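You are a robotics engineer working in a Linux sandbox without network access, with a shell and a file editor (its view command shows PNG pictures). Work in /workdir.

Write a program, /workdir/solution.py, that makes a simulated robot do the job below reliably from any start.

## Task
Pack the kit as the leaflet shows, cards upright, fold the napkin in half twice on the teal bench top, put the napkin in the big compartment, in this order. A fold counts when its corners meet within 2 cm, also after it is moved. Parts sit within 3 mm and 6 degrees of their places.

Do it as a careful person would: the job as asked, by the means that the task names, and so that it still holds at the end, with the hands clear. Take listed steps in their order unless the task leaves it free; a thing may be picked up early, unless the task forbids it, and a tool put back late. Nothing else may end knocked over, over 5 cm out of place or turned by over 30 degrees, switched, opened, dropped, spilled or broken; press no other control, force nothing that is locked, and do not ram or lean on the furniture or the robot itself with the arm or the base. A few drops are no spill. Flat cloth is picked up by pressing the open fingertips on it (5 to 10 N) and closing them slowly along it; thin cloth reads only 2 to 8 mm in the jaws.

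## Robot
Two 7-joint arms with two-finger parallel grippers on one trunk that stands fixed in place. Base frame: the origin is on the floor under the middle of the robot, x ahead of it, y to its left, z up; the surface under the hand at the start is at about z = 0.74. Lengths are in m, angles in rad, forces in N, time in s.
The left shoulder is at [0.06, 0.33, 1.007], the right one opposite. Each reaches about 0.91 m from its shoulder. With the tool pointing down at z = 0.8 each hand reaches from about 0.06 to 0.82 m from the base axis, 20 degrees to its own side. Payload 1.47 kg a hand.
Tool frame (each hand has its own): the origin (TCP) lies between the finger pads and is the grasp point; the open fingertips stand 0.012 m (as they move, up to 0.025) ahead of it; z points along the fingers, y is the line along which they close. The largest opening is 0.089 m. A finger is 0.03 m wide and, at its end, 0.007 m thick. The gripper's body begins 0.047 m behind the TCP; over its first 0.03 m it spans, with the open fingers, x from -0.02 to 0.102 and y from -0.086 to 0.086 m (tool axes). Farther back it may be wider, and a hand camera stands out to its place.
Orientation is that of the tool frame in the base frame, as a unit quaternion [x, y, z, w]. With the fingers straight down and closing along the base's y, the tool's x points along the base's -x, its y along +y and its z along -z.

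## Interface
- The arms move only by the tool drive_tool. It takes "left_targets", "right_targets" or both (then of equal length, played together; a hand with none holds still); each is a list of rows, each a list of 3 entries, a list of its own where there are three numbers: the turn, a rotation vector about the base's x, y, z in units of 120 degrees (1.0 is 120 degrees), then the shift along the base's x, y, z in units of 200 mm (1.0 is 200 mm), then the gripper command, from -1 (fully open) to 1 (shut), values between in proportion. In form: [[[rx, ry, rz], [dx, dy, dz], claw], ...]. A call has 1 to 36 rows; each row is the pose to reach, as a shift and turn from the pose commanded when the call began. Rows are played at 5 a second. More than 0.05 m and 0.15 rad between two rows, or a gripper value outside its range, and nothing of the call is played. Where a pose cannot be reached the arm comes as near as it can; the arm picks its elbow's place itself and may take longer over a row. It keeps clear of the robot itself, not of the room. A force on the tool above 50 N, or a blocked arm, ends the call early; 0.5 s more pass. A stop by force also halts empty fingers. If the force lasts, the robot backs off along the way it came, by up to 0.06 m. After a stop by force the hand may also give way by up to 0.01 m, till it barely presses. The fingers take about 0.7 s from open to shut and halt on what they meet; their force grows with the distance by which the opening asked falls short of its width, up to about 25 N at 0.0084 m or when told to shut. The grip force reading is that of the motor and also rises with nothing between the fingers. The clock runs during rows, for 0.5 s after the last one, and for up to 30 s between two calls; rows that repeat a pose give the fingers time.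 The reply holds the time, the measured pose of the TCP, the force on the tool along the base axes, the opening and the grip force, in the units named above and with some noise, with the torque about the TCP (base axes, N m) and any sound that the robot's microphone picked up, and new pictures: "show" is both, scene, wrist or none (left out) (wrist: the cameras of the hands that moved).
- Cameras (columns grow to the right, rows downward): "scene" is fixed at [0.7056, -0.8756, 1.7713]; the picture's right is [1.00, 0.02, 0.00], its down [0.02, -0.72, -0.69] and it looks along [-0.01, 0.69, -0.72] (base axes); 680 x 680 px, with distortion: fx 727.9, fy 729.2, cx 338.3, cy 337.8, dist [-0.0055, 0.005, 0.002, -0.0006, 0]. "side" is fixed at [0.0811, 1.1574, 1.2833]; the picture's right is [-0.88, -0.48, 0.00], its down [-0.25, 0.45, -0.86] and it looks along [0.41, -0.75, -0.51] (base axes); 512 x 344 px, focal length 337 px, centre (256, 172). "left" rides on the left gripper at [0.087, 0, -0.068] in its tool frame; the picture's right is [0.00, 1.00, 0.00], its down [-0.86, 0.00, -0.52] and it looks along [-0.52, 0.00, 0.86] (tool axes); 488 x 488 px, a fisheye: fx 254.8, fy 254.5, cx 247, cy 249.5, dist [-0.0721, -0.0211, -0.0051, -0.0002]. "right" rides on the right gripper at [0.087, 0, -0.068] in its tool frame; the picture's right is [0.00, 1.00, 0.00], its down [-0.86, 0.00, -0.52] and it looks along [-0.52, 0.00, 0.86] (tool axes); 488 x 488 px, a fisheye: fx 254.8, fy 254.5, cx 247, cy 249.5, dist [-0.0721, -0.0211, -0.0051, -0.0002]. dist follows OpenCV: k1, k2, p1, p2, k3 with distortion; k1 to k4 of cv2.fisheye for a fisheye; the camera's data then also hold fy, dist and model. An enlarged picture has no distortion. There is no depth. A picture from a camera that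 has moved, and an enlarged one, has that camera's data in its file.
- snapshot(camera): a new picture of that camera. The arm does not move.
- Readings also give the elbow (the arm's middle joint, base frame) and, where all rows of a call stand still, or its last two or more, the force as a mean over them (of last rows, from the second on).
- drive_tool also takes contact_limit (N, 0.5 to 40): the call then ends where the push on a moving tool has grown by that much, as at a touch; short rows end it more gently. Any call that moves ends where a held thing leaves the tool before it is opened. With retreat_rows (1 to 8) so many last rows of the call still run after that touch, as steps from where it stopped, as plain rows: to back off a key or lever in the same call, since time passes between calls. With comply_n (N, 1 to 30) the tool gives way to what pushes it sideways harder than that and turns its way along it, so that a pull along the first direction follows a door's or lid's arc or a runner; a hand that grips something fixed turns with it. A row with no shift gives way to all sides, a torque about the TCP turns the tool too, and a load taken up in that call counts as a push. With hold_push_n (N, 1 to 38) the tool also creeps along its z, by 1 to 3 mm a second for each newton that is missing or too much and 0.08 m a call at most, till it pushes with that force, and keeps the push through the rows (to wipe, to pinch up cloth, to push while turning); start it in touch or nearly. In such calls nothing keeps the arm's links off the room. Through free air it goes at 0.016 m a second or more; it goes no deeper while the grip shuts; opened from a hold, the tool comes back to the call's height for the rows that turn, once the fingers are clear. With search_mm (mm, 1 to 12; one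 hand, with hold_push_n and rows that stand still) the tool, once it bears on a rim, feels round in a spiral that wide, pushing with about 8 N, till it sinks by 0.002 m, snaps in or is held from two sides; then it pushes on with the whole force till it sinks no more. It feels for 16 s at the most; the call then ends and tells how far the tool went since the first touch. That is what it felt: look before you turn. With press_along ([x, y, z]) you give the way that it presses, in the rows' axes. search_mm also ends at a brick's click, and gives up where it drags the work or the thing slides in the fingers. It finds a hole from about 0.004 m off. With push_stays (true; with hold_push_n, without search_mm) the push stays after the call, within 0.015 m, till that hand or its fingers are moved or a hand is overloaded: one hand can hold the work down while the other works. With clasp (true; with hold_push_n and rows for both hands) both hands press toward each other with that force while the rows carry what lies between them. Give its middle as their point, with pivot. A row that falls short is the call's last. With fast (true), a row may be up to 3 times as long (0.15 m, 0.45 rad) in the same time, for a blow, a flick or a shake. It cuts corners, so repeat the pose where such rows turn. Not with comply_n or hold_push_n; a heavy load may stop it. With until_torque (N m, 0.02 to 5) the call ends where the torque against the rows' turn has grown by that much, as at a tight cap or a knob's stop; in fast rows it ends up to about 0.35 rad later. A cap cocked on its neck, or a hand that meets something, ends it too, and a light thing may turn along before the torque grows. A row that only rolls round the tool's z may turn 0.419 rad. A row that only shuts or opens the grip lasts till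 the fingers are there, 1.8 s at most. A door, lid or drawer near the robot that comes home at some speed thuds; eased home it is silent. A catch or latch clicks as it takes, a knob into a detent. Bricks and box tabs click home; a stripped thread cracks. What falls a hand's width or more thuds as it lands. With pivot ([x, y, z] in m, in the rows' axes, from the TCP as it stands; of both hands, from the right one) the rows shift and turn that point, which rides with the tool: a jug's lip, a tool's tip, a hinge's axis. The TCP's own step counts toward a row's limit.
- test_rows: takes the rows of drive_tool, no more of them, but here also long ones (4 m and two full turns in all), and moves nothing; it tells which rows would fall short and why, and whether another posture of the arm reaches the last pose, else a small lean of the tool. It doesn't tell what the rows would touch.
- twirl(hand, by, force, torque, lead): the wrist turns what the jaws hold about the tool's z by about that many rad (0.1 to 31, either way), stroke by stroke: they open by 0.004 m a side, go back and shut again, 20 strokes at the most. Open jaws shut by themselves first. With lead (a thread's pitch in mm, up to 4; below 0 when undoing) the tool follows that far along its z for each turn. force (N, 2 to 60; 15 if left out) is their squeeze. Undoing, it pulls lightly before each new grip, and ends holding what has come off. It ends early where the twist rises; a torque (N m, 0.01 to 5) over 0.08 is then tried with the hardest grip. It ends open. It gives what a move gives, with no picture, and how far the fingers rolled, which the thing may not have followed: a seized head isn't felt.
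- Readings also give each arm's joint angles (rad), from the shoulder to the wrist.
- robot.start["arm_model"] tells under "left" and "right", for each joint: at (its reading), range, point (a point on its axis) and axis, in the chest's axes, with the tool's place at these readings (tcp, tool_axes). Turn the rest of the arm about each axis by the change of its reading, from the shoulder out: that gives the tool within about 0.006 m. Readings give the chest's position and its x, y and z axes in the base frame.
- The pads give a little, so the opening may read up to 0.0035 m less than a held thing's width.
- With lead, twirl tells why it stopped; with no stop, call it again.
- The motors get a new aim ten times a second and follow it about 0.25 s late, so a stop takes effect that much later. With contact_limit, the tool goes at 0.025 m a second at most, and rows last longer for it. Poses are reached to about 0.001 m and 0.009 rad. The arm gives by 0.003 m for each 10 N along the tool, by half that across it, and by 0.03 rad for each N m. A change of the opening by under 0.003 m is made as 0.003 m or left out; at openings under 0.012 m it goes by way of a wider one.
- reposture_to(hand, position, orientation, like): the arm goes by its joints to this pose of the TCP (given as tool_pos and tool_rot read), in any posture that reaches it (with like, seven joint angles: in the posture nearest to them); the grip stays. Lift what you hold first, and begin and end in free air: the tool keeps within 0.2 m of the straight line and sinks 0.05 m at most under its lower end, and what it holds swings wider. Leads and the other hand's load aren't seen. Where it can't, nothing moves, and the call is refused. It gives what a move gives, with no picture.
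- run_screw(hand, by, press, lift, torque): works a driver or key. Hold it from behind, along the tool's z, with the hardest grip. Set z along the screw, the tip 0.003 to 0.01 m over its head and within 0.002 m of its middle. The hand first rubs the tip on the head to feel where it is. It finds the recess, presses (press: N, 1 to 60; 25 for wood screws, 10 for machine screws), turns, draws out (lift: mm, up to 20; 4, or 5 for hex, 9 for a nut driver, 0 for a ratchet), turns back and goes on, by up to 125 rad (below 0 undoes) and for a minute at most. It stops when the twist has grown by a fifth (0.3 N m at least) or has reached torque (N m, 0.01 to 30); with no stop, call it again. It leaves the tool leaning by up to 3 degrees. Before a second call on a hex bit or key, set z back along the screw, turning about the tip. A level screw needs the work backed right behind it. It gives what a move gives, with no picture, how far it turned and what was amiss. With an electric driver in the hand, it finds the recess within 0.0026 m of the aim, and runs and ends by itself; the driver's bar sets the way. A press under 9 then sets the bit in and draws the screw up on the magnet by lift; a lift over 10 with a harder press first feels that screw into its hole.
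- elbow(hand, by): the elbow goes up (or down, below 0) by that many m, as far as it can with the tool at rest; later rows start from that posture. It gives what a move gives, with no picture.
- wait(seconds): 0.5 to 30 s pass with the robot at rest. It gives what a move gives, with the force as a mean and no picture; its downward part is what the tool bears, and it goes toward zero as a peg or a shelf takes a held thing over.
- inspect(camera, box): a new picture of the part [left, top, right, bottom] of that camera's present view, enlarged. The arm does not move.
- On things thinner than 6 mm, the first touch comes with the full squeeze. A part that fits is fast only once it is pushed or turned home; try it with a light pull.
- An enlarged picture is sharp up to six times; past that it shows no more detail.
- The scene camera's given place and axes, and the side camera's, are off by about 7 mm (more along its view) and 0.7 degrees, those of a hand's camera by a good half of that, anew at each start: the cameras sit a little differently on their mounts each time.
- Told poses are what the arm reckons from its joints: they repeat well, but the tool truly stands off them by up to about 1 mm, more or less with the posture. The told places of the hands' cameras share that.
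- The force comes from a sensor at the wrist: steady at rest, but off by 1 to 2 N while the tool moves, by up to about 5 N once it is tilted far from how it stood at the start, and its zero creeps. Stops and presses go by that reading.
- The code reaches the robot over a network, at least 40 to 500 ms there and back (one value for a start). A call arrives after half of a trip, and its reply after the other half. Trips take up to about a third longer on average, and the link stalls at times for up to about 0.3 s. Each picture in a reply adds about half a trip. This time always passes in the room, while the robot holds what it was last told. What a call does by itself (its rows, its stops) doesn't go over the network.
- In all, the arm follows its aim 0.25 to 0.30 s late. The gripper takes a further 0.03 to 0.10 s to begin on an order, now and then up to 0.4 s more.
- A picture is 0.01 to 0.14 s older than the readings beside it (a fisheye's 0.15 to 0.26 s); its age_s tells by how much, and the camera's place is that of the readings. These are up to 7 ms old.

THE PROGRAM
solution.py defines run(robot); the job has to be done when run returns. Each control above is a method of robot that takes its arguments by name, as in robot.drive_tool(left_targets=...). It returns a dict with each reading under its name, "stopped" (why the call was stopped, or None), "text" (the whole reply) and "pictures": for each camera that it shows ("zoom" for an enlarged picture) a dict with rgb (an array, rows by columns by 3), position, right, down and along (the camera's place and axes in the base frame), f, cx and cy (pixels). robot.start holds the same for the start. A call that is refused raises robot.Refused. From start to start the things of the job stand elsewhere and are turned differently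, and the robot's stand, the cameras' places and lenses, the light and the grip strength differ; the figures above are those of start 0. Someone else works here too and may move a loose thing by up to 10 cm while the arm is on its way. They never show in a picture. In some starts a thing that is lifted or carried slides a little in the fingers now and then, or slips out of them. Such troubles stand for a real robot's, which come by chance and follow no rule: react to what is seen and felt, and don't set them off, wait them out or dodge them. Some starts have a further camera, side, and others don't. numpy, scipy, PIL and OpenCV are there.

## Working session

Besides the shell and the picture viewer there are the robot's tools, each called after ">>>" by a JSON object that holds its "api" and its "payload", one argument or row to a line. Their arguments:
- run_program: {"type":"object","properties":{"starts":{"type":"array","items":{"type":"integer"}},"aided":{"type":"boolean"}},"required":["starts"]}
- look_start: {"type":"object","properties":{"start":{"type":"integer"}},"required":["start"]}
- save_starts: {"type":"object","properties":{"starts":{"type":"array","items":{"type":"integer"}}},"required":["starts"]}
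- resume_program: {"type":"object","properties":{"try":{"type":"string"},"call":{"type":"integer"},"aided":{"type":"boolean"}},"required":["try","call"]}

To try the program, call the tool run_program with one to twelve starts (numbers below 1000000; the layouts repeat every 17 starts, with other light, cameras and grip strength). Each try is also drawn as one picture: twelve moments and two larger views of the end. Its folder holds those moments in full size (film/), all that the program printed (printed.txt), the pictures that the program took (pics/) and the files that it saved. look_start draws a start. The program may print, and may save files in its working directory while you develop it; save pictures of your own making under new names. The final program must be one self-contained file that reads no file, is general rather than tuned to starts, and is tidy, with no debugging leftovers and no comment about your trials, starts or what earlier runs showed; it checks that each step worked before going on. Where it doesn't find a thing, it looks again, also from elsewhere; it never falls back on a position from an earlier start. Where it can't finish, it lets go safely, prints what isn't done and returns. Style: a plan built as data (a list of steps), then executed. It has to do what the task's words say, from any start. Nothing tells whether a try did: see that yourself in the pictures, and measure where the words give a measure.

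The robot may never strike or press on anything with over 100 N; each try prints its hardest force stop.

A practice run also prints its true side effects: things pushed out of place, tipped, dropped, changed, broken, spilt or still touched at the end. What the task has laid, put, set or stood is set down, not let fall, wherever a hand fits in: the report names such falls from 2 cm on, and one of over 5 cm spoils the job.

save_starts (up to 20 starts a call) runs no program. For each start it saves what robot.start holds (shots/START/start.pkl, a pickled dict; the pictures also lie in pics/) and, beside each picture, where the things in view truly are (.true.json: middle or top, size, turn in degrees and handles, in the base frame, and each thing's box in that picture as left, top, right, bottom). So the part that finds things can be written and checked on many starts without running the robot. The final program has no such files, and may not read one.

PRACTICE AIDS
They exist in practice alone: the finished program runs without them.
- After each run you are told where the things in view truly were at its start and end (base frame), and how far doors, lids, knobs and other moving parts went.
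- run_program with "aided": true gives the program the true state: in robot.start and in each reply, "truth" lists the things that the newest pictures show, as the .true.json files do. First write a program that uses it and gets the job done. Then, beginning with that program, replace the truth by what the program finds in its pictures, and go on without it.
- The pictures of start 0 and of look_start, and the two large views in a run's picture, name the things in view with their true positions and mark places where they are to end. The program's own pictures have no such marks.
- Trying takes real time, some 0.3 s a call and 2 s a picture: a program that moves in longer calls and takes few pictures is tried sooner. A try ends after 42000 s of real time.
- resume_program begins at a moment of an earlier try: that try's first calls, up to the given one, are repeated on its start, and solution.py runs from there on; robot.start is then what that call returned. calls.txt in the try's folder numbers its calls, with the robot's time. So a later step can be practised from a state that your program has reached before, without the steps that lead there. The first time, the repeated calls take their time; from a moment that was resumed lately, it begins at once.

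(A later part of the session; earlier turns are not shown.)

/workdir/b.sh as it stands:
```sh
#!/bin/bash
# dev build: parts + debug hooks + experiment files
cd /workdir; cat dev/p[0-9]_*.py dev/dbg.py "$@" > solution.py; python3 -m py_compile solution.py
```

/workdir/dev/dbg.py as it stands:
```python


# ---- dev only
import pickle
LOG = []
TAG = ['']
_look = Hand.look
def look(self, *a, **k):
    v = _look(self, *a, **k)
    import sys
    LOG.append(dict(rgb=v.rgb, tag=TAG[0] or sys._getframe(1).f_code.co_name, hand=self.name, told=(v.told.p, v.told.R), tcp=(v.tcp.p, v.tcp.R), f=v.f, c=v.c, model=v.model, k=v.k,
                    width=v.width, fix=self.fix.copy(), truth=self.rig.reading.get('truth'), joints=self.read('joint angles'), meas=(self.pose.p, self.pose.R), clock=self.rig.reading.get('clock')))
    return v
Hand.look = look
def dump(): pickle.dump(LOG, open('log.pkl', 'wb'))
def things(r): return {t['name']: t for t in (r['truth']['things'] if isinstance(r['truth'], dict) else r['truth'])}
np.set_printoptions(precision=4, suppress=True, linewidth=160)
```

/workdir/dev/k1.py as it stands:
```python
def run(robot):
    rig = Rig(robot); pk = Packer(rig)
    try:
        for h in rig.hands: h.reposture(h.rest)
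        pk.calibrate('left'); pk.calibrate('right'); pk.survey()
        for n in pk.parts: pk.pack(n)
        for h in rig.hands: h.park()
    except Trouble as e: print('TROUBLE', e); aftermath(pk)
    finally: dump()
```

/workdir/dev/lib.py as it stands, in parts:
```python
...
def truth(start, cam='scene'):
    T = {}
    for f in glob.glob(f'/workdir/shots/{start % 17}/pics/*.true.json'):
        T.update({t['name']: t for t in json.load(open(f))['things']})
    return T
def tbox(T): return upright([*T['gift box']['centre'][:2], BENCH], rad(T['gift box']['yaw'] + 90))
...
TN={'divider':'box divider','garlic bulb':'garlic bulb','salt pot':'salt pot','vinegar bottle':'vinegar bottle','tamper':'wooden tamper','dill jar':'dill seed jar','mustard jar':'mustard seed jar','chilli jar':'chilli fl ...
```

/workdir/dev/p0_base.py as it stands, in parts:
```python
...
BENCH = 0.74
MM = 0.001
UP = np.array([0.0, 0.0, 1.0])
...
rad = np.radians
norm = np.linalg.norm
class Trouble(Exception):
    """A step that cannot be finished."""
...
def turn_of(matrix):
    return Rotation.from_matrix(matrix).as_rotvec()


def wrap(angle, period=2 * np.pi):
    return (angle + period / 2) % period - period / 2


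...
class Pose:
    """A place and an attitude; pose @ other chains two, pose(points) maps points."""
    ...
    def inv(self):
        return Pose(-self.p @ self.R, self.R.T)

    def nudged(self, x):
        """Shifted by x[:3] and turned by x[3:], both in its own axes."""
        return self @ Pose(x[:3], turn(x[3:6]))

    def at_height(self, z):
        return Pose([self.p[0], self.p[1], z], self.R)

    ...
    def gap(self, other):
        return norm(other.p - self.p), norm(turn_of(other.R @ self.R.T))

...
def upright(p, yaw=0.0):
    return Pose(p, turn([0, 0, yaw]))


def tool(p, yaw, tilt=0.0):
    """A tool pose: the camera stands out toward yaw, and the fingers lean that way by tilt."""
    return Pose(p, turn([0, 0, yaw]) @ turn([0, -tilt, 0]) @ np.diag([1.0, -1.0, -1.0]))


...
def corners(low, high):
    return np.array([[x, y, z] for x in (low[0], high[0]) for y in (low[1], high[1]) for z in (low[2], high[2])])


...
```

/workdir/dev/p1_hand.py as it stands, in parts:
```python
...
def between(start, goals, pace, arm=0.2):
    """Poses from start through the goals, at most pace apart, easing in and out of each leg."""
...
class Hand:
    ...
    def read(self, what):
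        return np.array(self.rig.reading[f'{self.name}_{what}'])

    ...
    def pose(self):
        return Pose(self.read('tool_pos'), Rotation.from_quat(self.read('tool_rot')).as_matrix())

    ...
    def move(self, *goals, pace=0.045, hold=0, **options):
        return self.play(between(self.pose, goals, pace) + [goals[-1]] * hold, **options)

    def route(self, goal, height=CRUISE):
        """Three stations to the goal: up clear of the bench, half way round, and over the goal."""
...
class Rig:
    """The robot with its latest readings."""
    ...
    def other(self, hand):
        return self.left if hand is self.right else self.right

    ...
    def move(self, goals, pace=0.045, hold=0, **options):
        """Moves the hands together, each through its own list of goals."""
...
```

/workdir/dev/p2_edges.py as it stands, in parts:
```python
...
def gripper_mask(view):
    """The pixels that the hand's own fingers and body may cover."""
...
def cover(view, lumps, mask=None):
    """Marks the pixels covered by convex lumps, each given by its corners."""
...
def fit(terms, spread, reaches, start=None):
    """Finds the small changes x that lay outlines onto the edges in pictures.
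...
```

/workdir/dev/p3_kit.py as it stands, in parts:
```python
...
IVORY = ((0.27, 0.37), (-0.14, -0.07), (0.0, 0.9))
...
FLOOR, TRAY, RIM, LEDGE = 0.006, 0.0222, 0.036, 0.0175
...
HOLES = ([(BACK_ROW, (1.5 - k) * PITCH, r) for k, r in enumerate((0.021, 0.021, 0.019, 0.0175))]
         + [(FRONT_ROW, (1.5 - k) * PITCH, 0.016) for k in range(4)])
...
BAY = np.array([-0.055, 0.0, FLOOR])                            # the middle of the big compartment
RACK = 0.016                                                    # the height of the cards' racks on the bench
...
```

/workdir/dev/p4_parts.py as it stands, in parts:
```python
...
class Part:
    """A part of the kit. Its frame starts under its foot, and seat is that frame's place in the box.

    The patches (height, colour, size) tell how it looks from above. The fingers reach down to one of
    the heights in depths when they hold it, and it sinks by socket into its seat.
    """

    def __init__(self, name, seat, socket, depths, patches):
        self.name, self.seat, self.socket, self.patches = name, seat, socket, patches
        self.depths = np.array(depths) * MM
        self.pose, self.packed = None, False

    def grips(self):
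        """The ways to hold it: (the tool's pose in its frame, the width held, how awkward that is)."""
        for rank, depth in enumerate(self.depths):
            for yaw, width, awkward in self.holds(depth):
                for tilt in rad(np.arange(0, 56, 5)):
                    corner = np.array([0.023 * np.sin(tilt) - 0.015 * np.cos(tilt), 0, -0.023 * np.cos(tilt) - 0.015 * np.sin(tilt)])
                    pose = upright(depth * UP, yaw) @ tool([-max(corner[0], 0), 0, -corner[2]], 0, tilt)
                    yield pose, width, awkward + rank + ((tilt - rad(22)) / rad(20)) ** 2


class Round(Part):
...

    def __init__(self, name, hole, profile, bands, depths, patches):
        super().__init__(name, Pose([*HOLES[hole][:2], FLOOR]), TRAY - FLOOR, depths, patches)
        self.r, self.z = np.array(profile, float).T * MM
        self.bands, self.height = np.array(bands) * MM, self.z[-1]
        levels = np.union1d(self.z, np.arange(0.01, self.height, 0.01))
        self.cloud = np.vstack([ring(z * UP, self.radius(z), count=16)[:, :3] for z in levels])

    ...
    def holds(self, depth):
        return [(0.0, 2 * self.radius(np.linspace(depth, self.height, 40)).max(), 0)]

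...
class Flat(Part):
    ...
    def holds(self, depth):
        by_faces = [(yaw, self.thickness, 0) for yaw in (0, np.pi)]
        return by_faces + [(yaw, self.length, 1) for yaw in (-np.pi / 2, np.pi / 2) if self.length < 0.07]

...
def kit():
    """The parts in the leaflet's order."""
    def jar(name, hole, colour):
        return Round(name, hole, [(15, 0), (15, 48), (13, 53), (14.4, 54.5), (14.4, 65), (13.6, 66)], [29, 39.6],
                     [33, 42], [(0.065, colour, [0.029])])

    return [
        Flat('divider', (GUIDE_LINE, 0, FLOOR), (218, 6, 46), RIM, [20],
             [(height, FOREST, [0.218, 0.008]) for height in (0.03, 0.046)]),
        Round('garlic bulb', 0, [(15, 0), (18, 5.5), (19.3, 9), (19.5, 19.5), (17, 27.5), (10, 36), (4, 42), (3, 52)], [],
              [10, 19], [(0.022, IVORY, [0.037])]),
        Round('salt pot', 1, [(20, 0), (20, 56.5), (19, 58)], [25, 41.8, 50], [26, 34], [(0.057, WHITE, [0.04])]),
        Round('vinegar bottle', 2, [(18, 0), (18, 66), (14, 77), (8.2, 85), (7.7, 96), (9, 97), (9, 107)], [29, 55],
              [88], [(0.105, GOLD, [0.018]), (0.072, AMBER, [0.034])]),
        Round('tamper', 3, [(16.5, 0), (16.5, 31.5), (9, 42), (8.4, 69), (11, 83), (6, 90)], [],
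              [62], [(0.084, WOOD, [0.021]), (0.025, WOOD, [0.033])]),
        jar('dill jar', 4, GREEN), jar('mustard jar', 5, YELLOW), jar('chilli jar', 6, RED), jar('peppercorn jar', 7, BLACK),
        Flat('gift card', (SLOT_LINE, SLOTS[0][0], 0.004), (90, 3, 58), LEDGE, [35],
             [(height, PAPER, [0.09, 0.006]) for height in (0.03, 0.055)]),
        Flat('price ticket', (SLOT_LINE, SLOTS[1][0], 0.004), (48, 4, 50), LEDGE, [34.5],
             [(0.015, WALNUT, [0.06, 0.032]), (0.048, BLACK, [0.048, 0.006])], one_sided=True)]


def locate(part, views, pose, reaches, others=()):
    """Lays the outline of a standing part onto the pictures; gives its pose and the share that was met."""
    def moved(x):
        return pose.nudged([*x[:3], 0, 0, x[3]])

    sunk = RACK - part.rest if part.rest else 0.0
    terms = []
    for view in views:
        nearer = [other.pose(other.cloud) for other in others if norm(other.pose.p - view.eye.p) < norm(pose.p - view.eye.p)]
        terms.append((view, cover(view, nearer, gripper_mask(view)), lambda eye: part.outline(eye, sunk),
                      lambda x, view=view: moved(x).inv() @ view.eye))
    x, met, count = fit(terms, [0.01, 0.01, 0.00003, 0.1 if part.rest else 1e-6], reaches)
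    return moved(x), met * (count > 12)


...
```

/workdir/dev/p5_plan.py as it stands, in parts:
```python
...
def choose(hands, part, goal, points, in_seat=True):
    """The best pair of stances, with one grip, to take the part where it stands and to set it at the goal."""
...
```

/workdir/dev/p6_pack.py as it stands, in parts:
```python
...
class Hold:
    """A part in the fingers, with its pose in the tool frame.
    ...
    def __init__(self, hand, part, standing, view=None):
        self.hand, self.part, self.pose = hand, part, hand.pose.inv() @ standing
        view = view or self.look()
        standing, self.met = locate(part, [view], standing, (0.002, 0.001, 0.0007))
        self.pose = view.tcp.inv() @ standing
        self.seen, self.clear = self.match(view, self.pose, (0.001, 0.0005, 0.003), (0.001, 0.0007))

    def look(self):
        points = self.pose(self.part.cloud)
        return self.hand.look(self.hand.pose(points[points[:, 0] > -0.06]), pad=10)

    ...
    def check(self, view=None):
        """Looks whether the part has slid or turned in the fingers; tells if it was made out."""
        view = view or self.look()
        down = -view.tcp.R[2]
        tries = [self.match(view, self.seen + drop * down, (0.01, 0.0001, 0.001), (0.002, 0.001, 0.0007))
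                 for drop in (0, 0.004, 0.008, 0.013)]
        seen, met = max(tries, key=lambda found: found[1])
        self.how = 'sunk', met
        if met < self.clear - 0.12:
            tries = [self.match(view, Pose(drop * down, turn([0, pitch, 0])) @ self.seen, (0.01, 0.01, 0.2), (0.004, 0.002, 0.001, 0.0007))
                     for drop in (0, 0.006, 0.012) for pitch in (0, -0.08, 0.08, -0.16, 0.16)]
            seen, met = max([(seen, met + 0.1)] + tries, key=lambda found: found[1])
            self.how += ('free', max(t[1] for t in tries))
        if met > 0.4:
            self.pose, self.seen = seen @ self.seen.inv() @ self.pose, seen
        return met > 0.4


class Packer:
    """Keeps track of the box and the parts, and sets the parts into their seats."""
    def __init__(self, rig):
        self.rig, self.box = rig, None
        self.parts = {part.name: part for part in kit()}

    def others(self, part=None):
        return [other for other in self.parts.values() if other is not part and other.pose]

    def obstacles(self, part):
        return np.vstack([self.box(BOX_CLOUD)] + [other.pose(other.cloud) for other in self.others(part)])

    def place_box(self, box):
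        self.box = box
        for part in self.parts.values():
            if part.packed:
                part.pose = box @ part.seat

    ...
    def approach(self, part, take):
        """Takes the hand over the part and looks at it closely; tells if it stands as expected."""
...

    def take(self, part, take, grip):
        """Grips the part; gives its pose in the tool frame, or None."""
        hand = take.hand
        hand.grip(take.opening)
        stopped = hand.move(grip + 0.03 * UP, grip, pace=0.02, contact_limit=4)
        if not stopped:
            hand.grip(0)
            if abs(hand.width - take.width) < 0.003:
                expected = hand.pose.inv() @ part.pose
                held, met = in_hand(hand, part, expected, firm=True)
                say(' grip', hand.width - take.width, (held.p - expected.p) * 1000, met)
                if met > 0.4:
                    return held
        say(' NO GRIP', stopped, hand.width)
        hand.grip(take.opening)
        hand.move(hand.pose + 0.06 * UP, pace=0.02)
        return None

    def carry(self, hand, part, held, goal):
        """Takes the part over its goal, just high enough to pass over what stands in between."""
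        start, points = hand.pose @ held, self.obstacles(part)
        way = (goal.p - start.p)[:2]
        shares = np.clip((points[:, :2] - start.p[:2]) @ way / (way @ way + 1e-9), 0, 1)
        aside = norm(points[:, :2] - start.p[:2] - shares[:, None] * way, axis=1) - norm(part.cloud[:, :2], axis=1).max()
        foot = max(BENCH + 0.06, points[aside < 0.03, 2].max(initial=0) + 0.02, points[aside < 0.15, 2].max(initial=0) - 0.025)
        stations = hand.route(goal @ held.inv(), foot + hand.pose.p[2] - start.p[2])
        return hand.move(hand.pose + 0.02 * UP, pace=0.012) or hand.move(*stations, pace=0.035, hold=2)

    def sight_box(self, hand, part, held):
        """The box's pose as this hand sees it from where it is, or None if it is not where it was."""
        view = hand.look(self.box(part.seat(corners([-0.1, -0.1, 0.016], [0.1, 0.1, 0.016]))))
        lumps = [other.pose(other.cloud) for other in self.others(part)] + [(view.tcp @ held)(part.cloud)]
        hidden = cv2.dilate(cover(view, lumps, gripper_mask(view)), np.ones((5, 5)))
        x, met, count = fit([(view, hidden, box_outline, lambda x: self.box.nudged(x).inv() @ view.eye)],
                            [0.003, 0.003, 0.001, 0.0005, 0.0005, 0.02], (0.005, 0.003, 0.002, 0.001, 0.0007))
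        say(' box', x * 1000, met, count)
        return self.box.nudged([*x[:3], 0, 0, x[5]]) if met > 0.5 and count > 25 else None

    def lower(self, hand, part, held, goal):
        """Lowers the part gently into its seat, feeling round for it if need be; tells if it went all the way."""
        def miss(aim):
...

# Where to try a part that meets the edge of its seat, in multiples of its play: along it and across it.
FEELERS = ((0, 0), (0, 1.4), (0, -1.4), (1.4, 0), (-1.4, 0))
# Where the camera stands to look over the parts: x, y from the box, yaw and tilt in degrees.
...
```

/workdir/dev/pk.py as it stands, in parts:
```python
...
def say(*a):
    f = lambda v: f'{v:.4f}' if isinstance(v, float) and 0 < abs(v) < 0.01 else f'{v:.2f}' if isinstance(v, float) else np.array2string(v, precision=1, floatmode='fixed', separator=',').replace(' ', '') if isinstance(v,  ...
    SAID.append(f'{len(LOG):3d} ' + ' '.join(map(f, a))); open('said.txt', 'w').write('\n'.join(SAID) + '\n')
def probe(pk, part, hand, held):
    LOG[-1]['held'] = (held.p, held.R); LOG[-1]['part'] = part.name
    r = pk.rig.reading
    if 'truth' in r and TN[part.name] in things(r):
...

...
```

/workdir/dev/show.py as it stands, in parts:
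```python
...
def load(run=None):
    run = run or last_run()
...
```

View /workdir/start0/pics/000_scene.png

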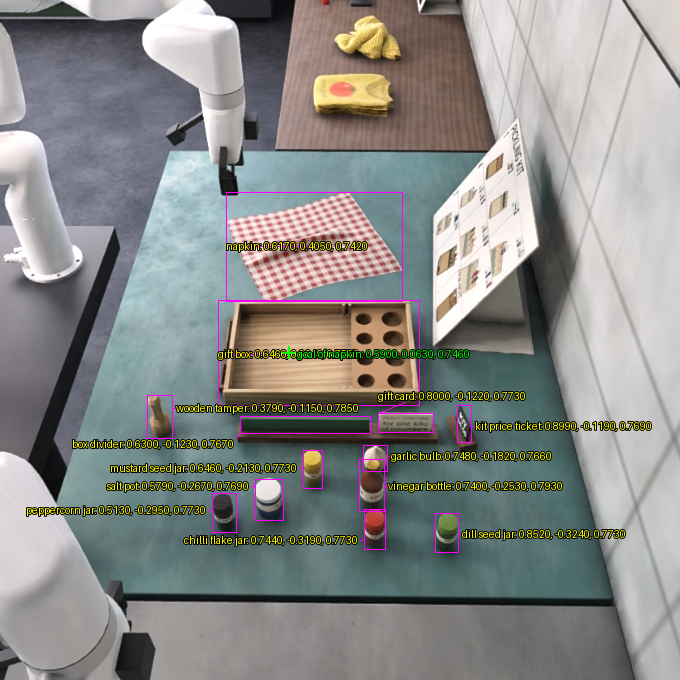

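```bash
cd /workdir; python3 - <<'E'
import re
s=open('dev/p6_pack.py').read()
a=s.index('    def take(self, part, take, grip):'); b=s.index('# Where to try a part')
new='''    def take(self, part, take, grip):
        """Grips the part; gives the hold, or None."""
        hand = take.hand
        hand.grip(take.opening)
        stopped = hand.move(grip + 0.03 * UP, grip, pace=0.02, contact_limit=4)
        if not stopped:
            hand.grip(0)
            if abs(hand.width - take.width) < 0.003:
                hold = Hold(hand, part, part.pose)
                say(' grip', hand.width - take.width, ((hand.pose @ hold.pose).p - part.pose.p) * 1000, hold.clear)
                if hold.clear > 0.4:
                    return hold
        say(' NO GRIP', stopped, hand.width)
        hand.grip(take.opening)
        hand.move(hand.pose + 0.06 * UP, pace=0.02)
        return None

    def carry(self, hold, goal):
        """Takes the part over its goal, just high enough to pass over what stands in between."""
        hand, part = hold.hand, hold.part
        start, points = hand.pose @ hold.pose, self.obstacles(part)
        way = (goal.p - start.p)[:2]
        shares = np.clip((points[:, :2] - start.p[:2]) @ way / (way @ way + 1e-9), 0, 1)
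        aside = norm(points[:, :2] - start.p[:2] - shares[:, None] * way, axis=1) - norm(part.cloud[:, :2], axis=1).max()
        foot = max(BENCH + 0.06, points[aside < 0.03, 2].max(initial=0) + 0.02, points[aside < 0.15, 2].max(initial=0) - 0.025)
        stations = hand.route(goal @ hold.pose.inv(), foot + hand.pose.p[2] - start.p[2])
        return hand.move(hand.pose + 0.02 * UP, pace=0.012) or hand.move(*stations, pace=0.035, hold=2)

    def sight_box(self, hold):
        """The box's pose as this hand sees it from where it is, or None if it is not where it was."""
        view = hold.hand.look(self.box(hold.part.seat(corners([-0.1, -0.1, 0.016], [0.1, 0.1, 0.016]))))
        lumps = [other.pose(other.cloud) for other in self.others(hold.part)] + [(view.tcp @ hold.pose)(hold.part.cloud)]
        hidden = cv2.dilate(cover(view, lumps, gripper_mask(view)), np.ones((5, 5)))
        x, met, count = fit([(view, hidden, box_outline, lambda x: self.box.nudged(x).inv() @ view.eye)],
                            [0.003, 0.003, 0.001, 0.0005, 0.0005, 0.02], (0.005, 0.003, 0.002, 0.001, 0.0007))
        say(' box', x * 1000, met, count)
        return self.box.nudged([*x[:3], 0, 0, x[5]]) if met > 0.5 and count > 25 else None

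    def lower(self, hold, goal, feeler):
        """Lowers the part gently at its goal, or so much beside it; tells if it went in."""
        hand, part = hold.hand, hold.part

        def miss(aim):
            return aim.inv() @ hand.pose @ hold.pose

        def down(limit):
            hand.move(hand.pose + -(miss(goal).p[2] + 0.004 * (not part.drop)) * UP, pace=0.01, contact_limit=limit)
            say('  down', limit, miss(goal).p * 1000, hand.read('contact_force'))
            return miss(goal).p[2]

        mouth = part.socket - part.drop
        aim = goal.nudged([*(np.array(feeler) * part.play), mouth + 0.009, 0, 0, 0])
        for k in range(4):
            if hand.move(aim @ hold.pose.inv() + -0.0015 * k * UP, pace=0.015, hold=1, contact_limit=4):
                break
            if (abs(miss(aim)(part.sole) - part.sole)[:, :2] < 0.6 * part.play).all():
                break
        say(' aim', feeler, k, miss(aim).p * 1000, turn_of(miss(aim).R) * 1000)
        height = down(3)
        if 0.002 < height < mouth - 0.0012:
            height = down(7)
        if height < max(0.002, min(mouth - 0.006, 0.008)):
            return True
        hand.move(hand.pose + (mouth + 0.012 - height) * UP, pace=0.01)
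        return False

    def sits(self, hand, part, pose):
        """Looks whether the part stands at this pose in the box."""
        view = hand.look(pose(part.cloud), pad=10)
        seen, met = locate(part, [view], pose, (0.003, 0.002, 0.001), self.others(part), part.socket)
        say(' sits', (pose.inv() @ seen).p * 1000, met)
        return met > 0.4 and seen.gap(pose)[0] < 0.004

    def pack(self, name):
        part = self.parts[name]
        for _ in range(5):
            points, seated = self.obstacles(part), True
            pair = choose(self.rig.hands, part, self.box @ part.seat + part.drop * UP, points)
            if not pair and not part.rest:
                pair, seated = choose(self.rig.hands, part, self.box @ Pose(BAY), points, False), False
            if not pair:
                raise Trouble(f'no hand can take the {name} to its seat')
            take, put = pair
            hand, grip, goal = take.hand, take.pose.inv() @ take.tool, self.box.inv() @ put.pose
            say(name, hand.name, np.degrees(np.arccos(-take.tool.R[2, 2])), choose.cost, seated)
            spin = part.pose.inv() @ take.pose
            if not self.approach(part, take):
                continue
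            part.pose = part.pose @ spin
            hold = self.take(part, take, part.pose @ grip)
            if not hold:
                continue
            stopped = self.carry(hold, self.box @ goal)
            if stopped:
                say(' CARRY', stopped); probe(self, part, hand, hold.pose); raise Trouble('slip ' + name)
            for feeler in FEELERS:
                before = hold.pose
                ok = hold.check()
                say(' held', ok, (hold.pose.p - before.p) @ hand.pose.R.T * 1000, turn_of(hold.pose.R @ before.R.T) * 1000, hold.how[1:], hand.width - take.width)
                probe(self, part, hand, hold.pose)
                box = self.sight_box(hold)
                if not box:
                    raise Trouble('box moved')
                self.place_box(box.at_height(BENCH))
                if self.lower(hold, box @ goal, feeler):
                    break
            else:
                raise Trouble('not in ' + name)
            hand.grip(put.opening)
            hand.move(hand.pose + 0.06 * UP, pace=0.02, hold=1)
            part.pose, part.packed = self.box @ goal + -part.drop * seated * UP, seated
            if not self.sits(hand, part, part.pose):
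                print('NOT SITTING', name)
            if seated:
                return
        raise Trouble(f'the {name} cannot be packed')


'''
s=s[:a]+new+s[b:]
s=s.replace("FEELERS = ((0, 0), (0, 1.4), (0, -1.4), (1.4, 0), (-1.4, 0))","FEELERS = ((0, 0), (0, 0), (0, 1.4), (0, -1.4), (1.4, 0), (-1.4, 0))")
s=s.replace("standing, self.met = locate(","standing, _ = locate(").replace("self.how = 'sunk', met","self.how = 'sunk', round(met, 2)").replace("max(t[1] for t in tries))","round(max(t[1] for t in tries), 2))")
open('dev/p6_pack.py','w').write(s)
s=open('dev/p4_parts.py').read()
s=s.replace("def locate(part, views, pose, reaches, others=()):","def locate(part, views, pose, reaches, others=(), sunk=None):").replace("    sunk = RACK - part.rest if part.rest else 0.0\n","    sunk = sunk or (RACK - part.rest if part.rest else 0.0)\n")
s=s.replace('''    def __init__(self, name, seat, socket, depths, patches):
        self.name, self.seat, self.socket, self.patches = name, seat, socket, patches
        self.depths = np.array(depths) * MM
''','''    def __init__(self, name, seat, socket, depths, patches, drop=0.0):
        self.name, self.seat, self.socket, self.patches = name, seat, socket, patches
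        self.depths, self.drop = np.array(depths) * MM, drop
''').replace("bands, depths, patches):\n        super().__init__(name, Pose([*HOLES[hole][:2], FLOOR]), TRAY - FLOOR, depths, patches)","bands, depths, patches, drop=0.0):\n        super().__init__(name, Pose([*HOLES[hole][:2], FLOOR]), TRAY - FLOOR, depths, patches, drop)")
s=s.replace("[10, 19], [(0.022, IVORY, [0.037])]),","[11, 16], [(0.022, IVORY, [0.037])], drop=0.0105),")
open('dev/p4_parts.py','w').write(s)
E
cat > /tmp/plan.py <<'E'
from lib import *
class Rb: pass
def mkrig(s):
    r=Rb(); r.start=pickle.load(open(f'/workdir/shots/{s}/start.pkl','rb')); return Rig(r)
def mkpk(s):
    T=truth(s); pk=Packer(mkrig(s)); pk.box=tbox(T)
    for p in pk.parts.values():
        t=T[TN[p.name]]; p.pose=upright([*t['centre'][:2],BENCH+p.rest], rad(t['yaw'])*(p.rest>0))
    return pk,T
if __name__=='__main__':
  for s in range(17):
    pk,T=mkpk(s); p=pk.parts['divider']; p.packed=True; pk.place_box(pk.box)
    p=pk.parts['garlic bulb']
    pair=choose(pk.rig.hands,p,pk.box@p.seat+p.drop*UP,pk.obstacles(p))
    if pair:
        t,u=pair; print(s,t.hand.name,round(np.degrees(np.arccos(-t.tool.R[2,2]))),'tcp z',round((t.tool.p[2]-BENCH)*1000),round(choose.cost,1),'gap',round(u.gap*1000,1), 'yaw',round(np.degrees(wrap(u.tool.yaw-pk.box.yaw))))
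    else: print(s,None)
E
cd dev; PYTHONPATH=. python3 /tmp/plan.py; python3 -c "
import json,glob
for s in (0,9): print([ (t['name'],t['centre'],t.get('yaw'),t.get('size')) for t in json.load(open(f'/workdir/shots/{s}/pics/000_scene.true.json'))['things'] if 'goal' in t['name'] or 'divider' in t['name'] or 'ticket' in t['name']])"
```

```text
[('box divider', [0.63, -0.123, 0.767], 0.0, [0.218, 0.006, 0.046]), ('kit price ticket', [0.899, -0.119, 0.769], -76.0, [0.048, 0.004, 0.05])]
[('box divider', [0.573, -0.215, 0.767], 0.0, [0.218, 0.006, 0.046]), ('kit price ticket', [0.861, -0.306, 0.769], -97.0, [0.048, 0.004, 0.05])]Traceback (most recent call last):
  File "/tmp/plan.py", line 1, in <module>
    from lib import *
  File "/workdir/dev/lib.py", line 3, in <module>
    from show import *
  File "/workdir/dev/show.py", line 1, in <module>
    import sys, pickle, glob, cv2, numpy as np
ModuleNotFoundError: No module named 'cv2'
```

```bash
cd /workdir; echo $PYTHONPATH; cp /tmp/plan.py dev/plan_t.py; python3 dev/plan_t.py
```

```text
0 None
1 right 35 tcp z 43 1.9 gap 3.9 yaw 40
2 right 30 tcp z 43 1.9 gap 3.6 yaw 40
3 right 20 tcp z 43 1.4 gap 3.0 yaw 40
4 right 30 tcp z 43 2.1 gap 3.6 yaw 40
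5 right 15 tcp z 37 2.1 gap 2.2 yaw 0
6 right 20 tcp z 43 1.3 gap 3.0 yaw 40
7 left 25 tcp z 43 2.1 gap 3.3 yaw -30
8 right 30 tcp z 43 1.3 gap 3.6 yaw 40
9 right 25 tcp z 43 2.0 gap 3.5 yaw 40
10 right 30 tcp z 43 1.8 gap 3.6 yaw 40
11 right 25 tcp z 43 1.8 gap 3.5 yaw 40
12 right 30 tcp z 43 2.3 gap 3.6 yaw 40
13 left 25 tcp z 43 2.1 gap 3.3 yaw -30
14 right 25 tcp z 43 1.9 gap 3.5 yaw 40
15 left 30 tcp z 43 2.2 gap 4.1 yaw -30
16 right 20 tcp z 43 1.4 gap 3.0 yaw 40
```

```bash
cd /workdir; python3 - <<'E'
s=open('dev/p4_parts.py').read()
s=s.replace("self.depths, self.drop = np.array(depths) * MM, drop","self.depths, self.drop = depths, drop")
s=s.replace('''        for rank, depth in enumerate(self.depths):
            for yaw, width, awkward in self.holds(depth):''','''        for depth, shallow in self.depths.items():
            for yaw, width, awkward in self.holds(depth):''').replace("awkward + rank +","awkward + shallow +")
s=s.replace("[33, 42]","{0.033: 0, 0.042: 1}").replace("RIM, [20],","RIM, {0.02: 0},").replace("[11, 16]","{0.011: 0, 0.016: 4}").replace("[26, 34]","{0.026: 0, 0.034: 1}").replace("[88]","{0.088: 0}").replace("[62]","{0.062: 0}").replace("LEDGE, [35]","LEDGE, {0.035: 0}").replace("LEDGE, [34.5]","LEDGE, {0.0345: 0}")
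s=s.replace('''The fingers reach down to one of
    the heights in depths when they hold it, and it sinks by socket into its seat.''','''The fingers reach down to one of
    the heights in depths, each with its cost. It sinks by socket into its seat, the last of that by
    drop on its own where the fingers cannot follow.''')
open('dev/p4_parts.py','w').write(s)
E
python3 dev/plan_t.py | tr '\n' ';'; ./b.sh dev/pk.py dev/k1.py
```

```text
0 None;1 left 25 tcp z 38 2.4 gap 2.2 yaw 0;2 left 15 tcp z 37 2.5 gap 2.2 yaw 0;3 right 15 tcp z 37 1.7 gap 2.2 yaw 0;4 right 30 tcp z 38 2.3 gap 2.2 yaw 0;5 right 15 tcp z 37 2.1 gap 2.2 yaw 0;6 right 20 tcp z 38 1.5 gap 2.2 yaw 0;7 left 20 tcp z 38 2.4 gap 2.2 yaw 0;8 right 30 tcp z 38 1.6 gap 2.2 yaw 0;9 right 30 tcp z 38 2.7 gap 2.2 yaw 0;10 left 25 tcp z 38 2.4 gap 2.2 yaw 0;11 right 20 tcp z 38 1.9 gap 2.2 yaw 0;12 right 30 tcp z 38 2.7 gap 2.2 yaw 0;13 left 20 tcp z 38 2.4 gap 2.2 yaw 0;14 right 25 tcp z 38 2.4 gap 2.2 yaw 0;15 left 30 tcp z 38 2.7 gap 2.2 yaw -20;16 right 20 tcp z 38 1.7 gap 2.2 yaw 0;
```

>>> {"api": "run_program", "payload": {
  "starts": [2,3,10,11,0,5],
  "aided": true
}}

```text
start 2: the program ran to its end; ended at 387 s after 227 calls; force stops 0; side effects: none; picture: runs/033_start2/film.png
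truly, at the start (base frame, m): gift box middle [0.568, 0.052, 0.758], turned -92.0 degrees; dill seed jar middle [0.302, -0.126, 0.773], turned 165.0 degrees; mustard seed jar middle [0.623, -0.242, 0.773], turned 55.0 degrees; chilli flake jar middle [0.612, -0.331, 0.773], turned 174.0 degrees; peppercorn jar middle [0.555, -0.254, 0.773], turned 91.0 degrees; garlic bulb middle [0.38, -0.127, 0.766], turned 72.0 degrees; salt pot middle [0.54, -0.163, 0.769], turned -179.0 degrees; vinegar bottle middle [0.884, -0.171, 0.793], turned -49.0 degrees; wooden tamper middle [0.702, -0.194, 0.785], turned 160.0 degrees; box divider middle [0.595, -0.109, 0.767], turned -1.0 degrees; gift card middle [0.765, -0.112, 0.773], turned -1.0 degrees; kit price ticket middle [0.794, -0.246, 0.769], turned -89.0 degrees; napkin middle [0.586, 0.447, 0.742], its own corners [[0.391, 0.543, 0.741], [0.49, 0.254, 0.741], [0.783, 0.348, 0.741], [0.679, 0.645, 0.741]], 93% lying open; teal bench top top [0.613, 0.19, 0.74], turned -90.0 degrees; big compartment top [0.512, 0.054, 0.746], turned -92.0 degrees; cup tread middle [0.488, -0.71, 0.746], turned -90.0 degrees
truly, at the end (base frame, m): gift box middle [0.568, 0.052, 0.758], turned -92.0 degrees; dill seed jar middle [0.66, 0.128, 0.779], turned -139.0 degrees; mustard seed jar middle [0.658, 0.075, 0.779], turned 83.0 degrees; chilli flake jar middle [0.656, 0.022, 0.779], turned -158.0 degrees; peppercorn jar middle [0.654, -0.031, 0.779], turned 89.0 degrees; garlic bulb middle [0.714, 0.125, 0.772], turned 106.0 degrees; salt pot middle [0.713, 0.073, 0.775], turned -131.0 degrees; vinegar bottle middle [0.711, 0.019, 0.799], turned -62.0 degrees; wooden tamper middle [0.708, -0.034, 0.791], turned 177.0 degrees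; box divider middle [0.624, 0.05, 0.769], turned 88.0 degrees; gift card middle [0.397, 0.095, 0.779], turned 88.0 degrees; kit price ticket middle [0.393, 0.001, 0.769], turned -92.0 degrees; napkin middle [0.586, 0.447, 0.742], its own corners [[0.391, 0.543, 0.741], [0.49, 0.254, 0.741], [0.783, 0.348, 0.741], [0.679, 0.645, 0.741]], 93% lying open; teal bench top top [0.613, 0.19, 0.74], turned -90.0 degrees; big compartment top [0.512, 0.054, 0.746], turned -92.0 degrees; cup tread middle [0.488, -0.71, 0.746], turned -90.0 degrees

start 3: the program ran to its end; ended at 418 s after 229 calls; force stops 0; side effects: none; picture: runs/033_start3/film.png
truly, at the start (base frame, m): gift box middle [0.51, -0.079, 0.758], turned -89.0 degrees; dill seed jar middle [0.599, -0.325, 0.773], turned 15.0 degrees; mustard seed jar middle [0.759, -0.476, 0.773], turned -62.0 degrees; chilli flake jar middle [0.596, -0.38, 0.773], turned 160.0 degrees; peppercorn jar middle [0.459, -0.283, 0.773], turned -54.0 degrees; garlic bulb middle [0.688, -0.356, 0.766], turned -167.0 degrees; salt pot middle [0.444, -0.487, 0.769], turned 60.0 degrees; vinegar bottle middle [0.577, -0.496, 0.793], turned 111.0 degrees; wooden tamper middle [0.905, -0.324, 0.785], turned 159.0 degrees; box divider middle [0.629, -0.26, 0.767], turned 1.0 degrees; gift card middle [0.799, -0.258, 0.773], turned 1.0 degrees; kit price ticket middle [0.759, -0.338, 0.769], turned -105.0 degrees; napkin middle [0.637, 0.262, 0.742], its own corners [[0.471, 0.403, 0.741], [0.497, 0.098, 0.741], [0.803, 0.117, 0.741], [0.777, 0.431, 0.741]], 93% lying open; teal bench top top [0.613, 0.04, 0.74], turned -90.0 degrees; big compartment top [0.454, -0.081, 0.746], turned -89.0 degrees;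 divider rack middle [0.684, -0.26, 0.748], turned 1.0 degrees
truly, at the end (base frame, m): gift box middle [0.51, -0.079, 0.758], turned -89.0 degrees; dill seed jar middle [0.595, 0.003, 0.779], turned 88.0 degrees; mustard seed jar middle [0.598, -0.05, 0.779], turned -10.0 degrees; chilli flake jar middle [0.599, -0.103, 0.779], turned -169.0 degrees; peppercorn jar middle [0.6, -0.156, 0.779], turned -53.0 degrees; garlic bulb middle [0.652, 0.004, 0.772], turned -167.0 degrees; salt pot middle [0.653, -0.049, 0.775], turned 112.0 degrees; vinegar bottle middle [0.654, -0.103, 0.799], turned 152.0 degrees; wooden tamper middle [0.656, -0.157, 0.791], turned -139.0 degrees; box divider middle [0.565, -0.078, 0.769], turned 91.0 degrees; gift card middle [0.311, -0.048, 0.751], turned 91.0 degrees; kit price ticket middle [0.34, -0.14, 0.769], turned -89.0 degrees; napkin middle [0.637, 0.262, 0.742], its own corners [[0.471, 0.403, 0.741], [0.497, 0.098, 0.741], [0.803, 0.117, 0.741], [0.777, 0.431, 0.741]], 93% lying open; teal bench top top [0.613, 0.04, 0.74], turned -90.0 degrees; big compartment top [0.454, -0.08, 0.746], turned -89.0 degrees; cup tread middle [0.488, -0.86, 0.746], turned -90.0 degrees
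NOT SITTING price ticket

start 10: the program ran to its end; ended at 169 s after 91 calls; force stops 0; side effects: none; picture: runs/033_start10/film.png
truly, at the start (base frame, m): gift box middle [0.581, -0.028, 0.758], turned -92.0 degrees; dill seed jar middle [0.395, -0.299, 0.773], turned -117.0 degrees; mustard seed jar middle [0.856, -0.262, 0.773], turned -14.0 degrees; chilli flake jar middle [0.62, -0.315, 0.773], turned -172.0 degrees; peppercorn jar middle [0.504, -0.463, 0.773], turned 13.0 degrees; garlic bulb middle [0.366, -0.386, 0.766], turned 112.0 degrees; salt pot middle [0.938, -0.289, 0.769], turned 136.0 degrees; vinegar bottle middle [0.519, -0.307, 0.793], turned 26.0 degrees; wooden tamper middle [0.593, -0.395, 0.785], turned 179.0 degrees; box divider middle [0.584, -0.208, 0.767], turned 2.0 degrees; gift card middle [0.754, -0.201, 0.773], turned 2.0 degrees; kit price ticket middle [0.703, -0.38, 0.769], turned -73.0 degrees; napkin middle [0.604, 0.291, 0.742], its own corners [[0.469, 0.461, 0.741], [0.435, 0.156, 0.741], [0.739, 0.117, 0.741], [0.774, 0.43, 0.741]], 92% lying open; teal bench top top [0.613, 0.09, 0.74], turned -90.0 degrees; big compartment top [0.526, -0.026, 0.746], turned -92.0 degrees; divider rack middle [0.639, -0.206, 0.748], turned 2.0 degrees
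truly, at the end (base frame, m): gift box middle [0.581, -0.028, 0.758], turned -92.0 degrees; dill seed jar middle [0.395, -0.299, 0.773], turned -117.0 degrees; mustard seed jar middle [0.856, -0.262, 0.773], turned -14.0 degrees; chilli flake jar middle [0.62, -0.315, 0.773], turned -172.0 degrees; peppercorn jar middle [0.504, -0.463, 0.773], turned 13.0 degrees; garlic bulb middle [0.729, 0.045, 0.772], turned 175.0 degrees; salt pot middle [0.872, -0.196, 0.769], turned 135.0 degrees; vinegar bottle middle [0.519, -0.307, 0.793], turned 26.0 degrees; wooden tamper middle [0.593, -0.395, 0.785], turned 179.0 degrees; box divider middle [0.637, -0.03, 0.769], turned 88.0 degrees; gift card middle [0.754, -0.201, 0.773], turned 2.0 degrees; kit price ticket middle [0.703, -0.38, 0.769], turned -73.0 degrees; napkin middle [0.604, 0.291, 0.742], its own corners [[0.469, 0.461, 0.741], [0.435, 0.156, 0.741], [0.739, 0.117, 0.741], [0.774, 0.43, 0.741]], 92% lying open; teal bench top top [0.613, 0.09, 0.74], turned -90.0 degrees; big compartment top [0.526, -0.026, 0.746], turned -92.0 degrees; divider rack middle [0.639, -0.206, 0.748], turned 2.0 degrees
TROUBLE slip salt pot

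start 11: the program ran to its end; ended at 389 s after 242 calls; force stops 0; side effects: pk card is still touched; picture: runs/033_start11/film.png
truly, at the start (base frame, m): gift box middle [0.576, -0.142, 0.758], turned -85.0 degrees; dill seed jar middle [0.677, -0.525, 0.773], turned -157.0 degrees; mustard seed jar middle [0.644, -0.418, 0.773], turned -173.0 degrees; chilli flake jar middle [0.866, -0.337, 0.773], turned 50.0 degrees; peppercorn jar middle [0.528, -0.514, 0.773], turned -112.0 degrees; garlic bulb middle [0.704, -0.415, 0.766], turned -147.0 degrees; salt pot middle [0.507, -0.441, 0.769], turned 86.0 degrees; vinegar bottle middle [0.365, -0.49, 0.793], turned 17.0 degrees; wooden tamper middle [0.354, -0.382, 0.785], turned -50.0 degrees; box divider middle [0.55, -0.344, 0.767], turned -1.0 degrees; gift card middle [0.72, -0.345, 0.773], turned -1.0 degrees; kit price ticket middle [0.855, -0.428, 0.769], turned -71.0 degrees; napkin middle [0.594, 0.24, 0.742], its own corners [[0.439, 0.393, 0.741], [0.442, 0.087, 0.741], [0.749, 0.084, 0.741], [0.745, 0.399, 0.741]], 92% lying open; teal bench top top [0.613, -0.01, 0.74], turned -90.0 degrees; big compartment top [0.52, -0.147, 0.746], turned -85.0 degrees; divider rack middle [0.605, -0.345, 0.748], turned -1.0 degrees
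truly, at the end (base frame, m): gift box middle [0.576, -0.142, 0.758], turned -85.0 degrees; dill seed jar middle [0.657, -0.054, 0.779], turned -112.0 degrees; mustard seed jar middle [0.662, -0.107, 0.779], turned -147.0 degrees; chilli flake jar middle [0.667, -0.16, 0.779], turned 105.0 degrees; peppercorn jar middle [0.672, -0.214, 0.779], turned -97.0 degrees; garlic bulb middle [0.711, -0.049, 0.772], turned -174.0 degrees; salt pot middle [0.717, -0.102, 0.775], turned 121.0 degrees; vinegar bottle middle [0.722, -0.155, 0.799], turned 62.0 degrees; wooden tamper middle [0.726, -0.209, 0.791], turned 15.0 degrees; box divider middle [0.63, -0.137, 0.769], turned 95.0 degrees; gift card middle [0.4, -0.122, 0.792], turned 94.0 degrees; kit price ticket middle [0.855, -0.428, 0.769], turned -71.0 degrees; napkin middle [0.594, 0.24, 0.742], its own corners [[0.439, 0.393, 0.741], [0.442, 0.087, 0.741], [0.749, 0.084, 0.741], [0.745, 0.399, 0.741]], 92% lying open; teal bench top top [0.613, -0.01, 0.74], turned -90.0 degrees; big compartment top [0.52, -0.147, 0.746], turned -85.0 degrees; divider rack middle [0.605, -0.344, 0.748], turned -1.0 degrees
TROUBLE not in gift card

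start 0: the program ran to its end; ended at 529 s after 297 calls; force stops 0; side effects: none; picture: runs/033_start0/film.png
truly, at the start (base frame, m): gift box middle [0.646, 0.064, 0.758], turned -89.0 degrees; dill seed jar middle [0.852, -0.324, 0.773], turned 113.0 degrees; mustard seed jar middle [0.646, -0.213, 0.773], turned -30.0 degrees; chilli flake jar middle [0.744, -0.319, 0.773], turned -59.0 degrees; peppercorn jar middle [0.513, -0.295, 0.773], turned 111.0 degrees; garlic bulb middle [0.748, -0.182, 0.766], turned 120.0 degrees; salt pot middle [0.579, -0.267, 0.769], turned -10.0 degrees; vinegar bottle middle [0.74, -0.253, 0.793], turned 151.0 degrees; wooden tamper middle [0.379, -0.115, 0.785], turned -33.0 degrees; box divider middle [0.63, -0.123, 0.767], turned 0.0 degrees; gift card middle [0.8, -0.122, 0.773], turned 0.0 degrees; kit price ticket middle [0.899, -0.119, 0.769], turned -76.0 degrees; napkin middle [0.617, 0.405, 0.742], its own corners [[0.417, 0.49, 0.741], [0.532, 0.207, 0.741], [0.819, 0.317, 0.741], [0.699, 0.609, 0.741]], 93% lying open; teal bench top top [0.663, 0.19, 0.74], turned -90.0 degrees; big compartment top [0.59, 0.063, 0.746], turned -89.0 degrees; cup tread middle [0.538, -0.71, 0.746], turned -90.0 degrees
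truly, at the end (base frame, m): gift box middle [0.646, 0.063, 0.758], turned -89.0 degrees; dill seed jar middle [0.732, 0.144, 0.779], turned 124.0 degrees; mustard seed jar middle [0.733, 0.092, 0.779], turned -49.0 degrees; chilli flake jar middle [0.735, 0.038, 0.779], turned -28.0 degrees; peppercorn jar middle [0.736, -0.015, 0.779], turned 162.0 degrees; garlic bulb middle [0.788, 0.145, 0.772], turned 121.0 degrees; salt pot middle [0.79, 0.091, 0.775], turned -28.0 degrees; vinegar bottle middle [0.79, 0.039, 0.799], turned 142.0 degrees; wooden tamper middle [0.79, -0.014, 0.791], turned -12.0 degrees; box divider middle [0.702, 0.063, 0.769], turned -89.0 degrees; gift card middle [0.432, 0.097, 0.741], turned 87.0 degrees; kit price ticket middle [0.899, -0.119, 0.769], turned -76.0 degrees; napkin middle [0.617, 0.405, 0.742], its own corners [[0.417, 0.49, 0.741], [0.532, 0.207, 0.741], [0.819, 0.317, 0.741], [0.699, 0.609, 0.741]], 93% lying open; teal bench top top [0.663, 0.19, 0.74], turned -90.0 degrees; big compartment top [0.59, 0.062, 0.746], turned -89.0 degrees; divider rack middle [0.685, -0.121, 0.748], turned 0.0 degrees
TROUBLE the price ticket cannot be packed

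start 5: the program ran to its end; ended at 405 s after 236 calls; force stops 0; side effects: none; picture: runs/033_start5/film.png
truly, at the start (base frame, m): gift box middle [0.574, -0.039, 0.758], turned -84.0 degrees; dill seed jar middle [0.405, -0.261, 0.773], turned 38.0 degrees; mustard seed jar middle [0.468, -0.295, 0.773], turned 16.0 degrees; chilli flake jar middle [0.883, -0.318, 0.773], turned -31.0 degrees; peppercorn jar middle [0.678, -0.428, 0.773], turned 133.0 degrees; garlic bulb middle [0.609, -0.289, 0.766], turned -140.0 degrees; salt pot middle [0.714, -0.364, 0.769], turned -67.0 degrees; vinegar bottle middle [0.514, -0.371, 0.793], turned 132.0 degrees; wooden tamper middle [0.534, -0.297, 0.785], turned -97.0 degrees; box divider middle [0.569, -0.213, 0.767], turned 2.0 degrees; gift card middle [0.739, -0.208, 0.773], turned 2.0 degrees; kit price ticket middle [0.818, -0.291, 0.769], turned -69.0 degrees; napkin middle [0.607, 0.343, 0.742], its own corners [[0.428, 0.467, 0.741], [0.483, 0.167, 0.741], [0.787, 0.216, 0.741], [0.729, 0.525, 0.741]], 92% lying open; teal bench top top [0.613, 0.09, 0.74], turned -90.0 degrees; big compartment top [0.518, -0.044, 0.746], turned -84.0 degrees; divider rack middle [0.624, -0.212, 0.748], turned 2.0 degrees
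truly, at the end (base frame, m): gift box middle [0.573, -0.038, 0.758], turned -84.0 degrees; dill seed jar middle [0.654, 0.05, 0.779], turned 84.0 degrees; mustard seed jar middle [0.659, -0.002, 0.779], turned 41.0 degrees; chilli flake jar middle [0.665, -0.055, 0.779], turned 35.0 degrees; peppercorn jar middle [0.669, -0.107, 0.779], turned 158.0 degrees; garlic bulb middle [0.708, 0.055, 0.772], turned -154.0 degrees; salt pot middle [0.714, 0.003, 0.775], turned -51.0 degrees; vinegar bottle middle [0.718, -0.051, 0.799], turned 168.0 degrees; wooden tamper middle [0.724, -0.102, 0.791], turned -62.0 degrees; box divider middle [0.628, -0.032, 0.769], turned 95.0 degrees; gift card middle [0.399, -0.019, 0.773], turned 96.0 degrees; kit price ticket middle [0.409, -0.112, 0.769], turned -84.0 degrees; napkin middle [0.607, 0.343, 0.742], its own corners [[0.428, 0.467, 0.741], [0.483, 0.167, 0.741], [0.787, 0.216, 0.741], [0.729, 0.525, 0.741]], 92% lying open; teal bench top top [0.613, 0.09, 0.74], turned -90.0 degrees; big compartment top [0.518, -0.043, 0.746], turned -84.0 degrees; cup tread middle [0.488, -0.81, 0.746], turned -90.0 degrees
NOT SITTING price ticket
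```

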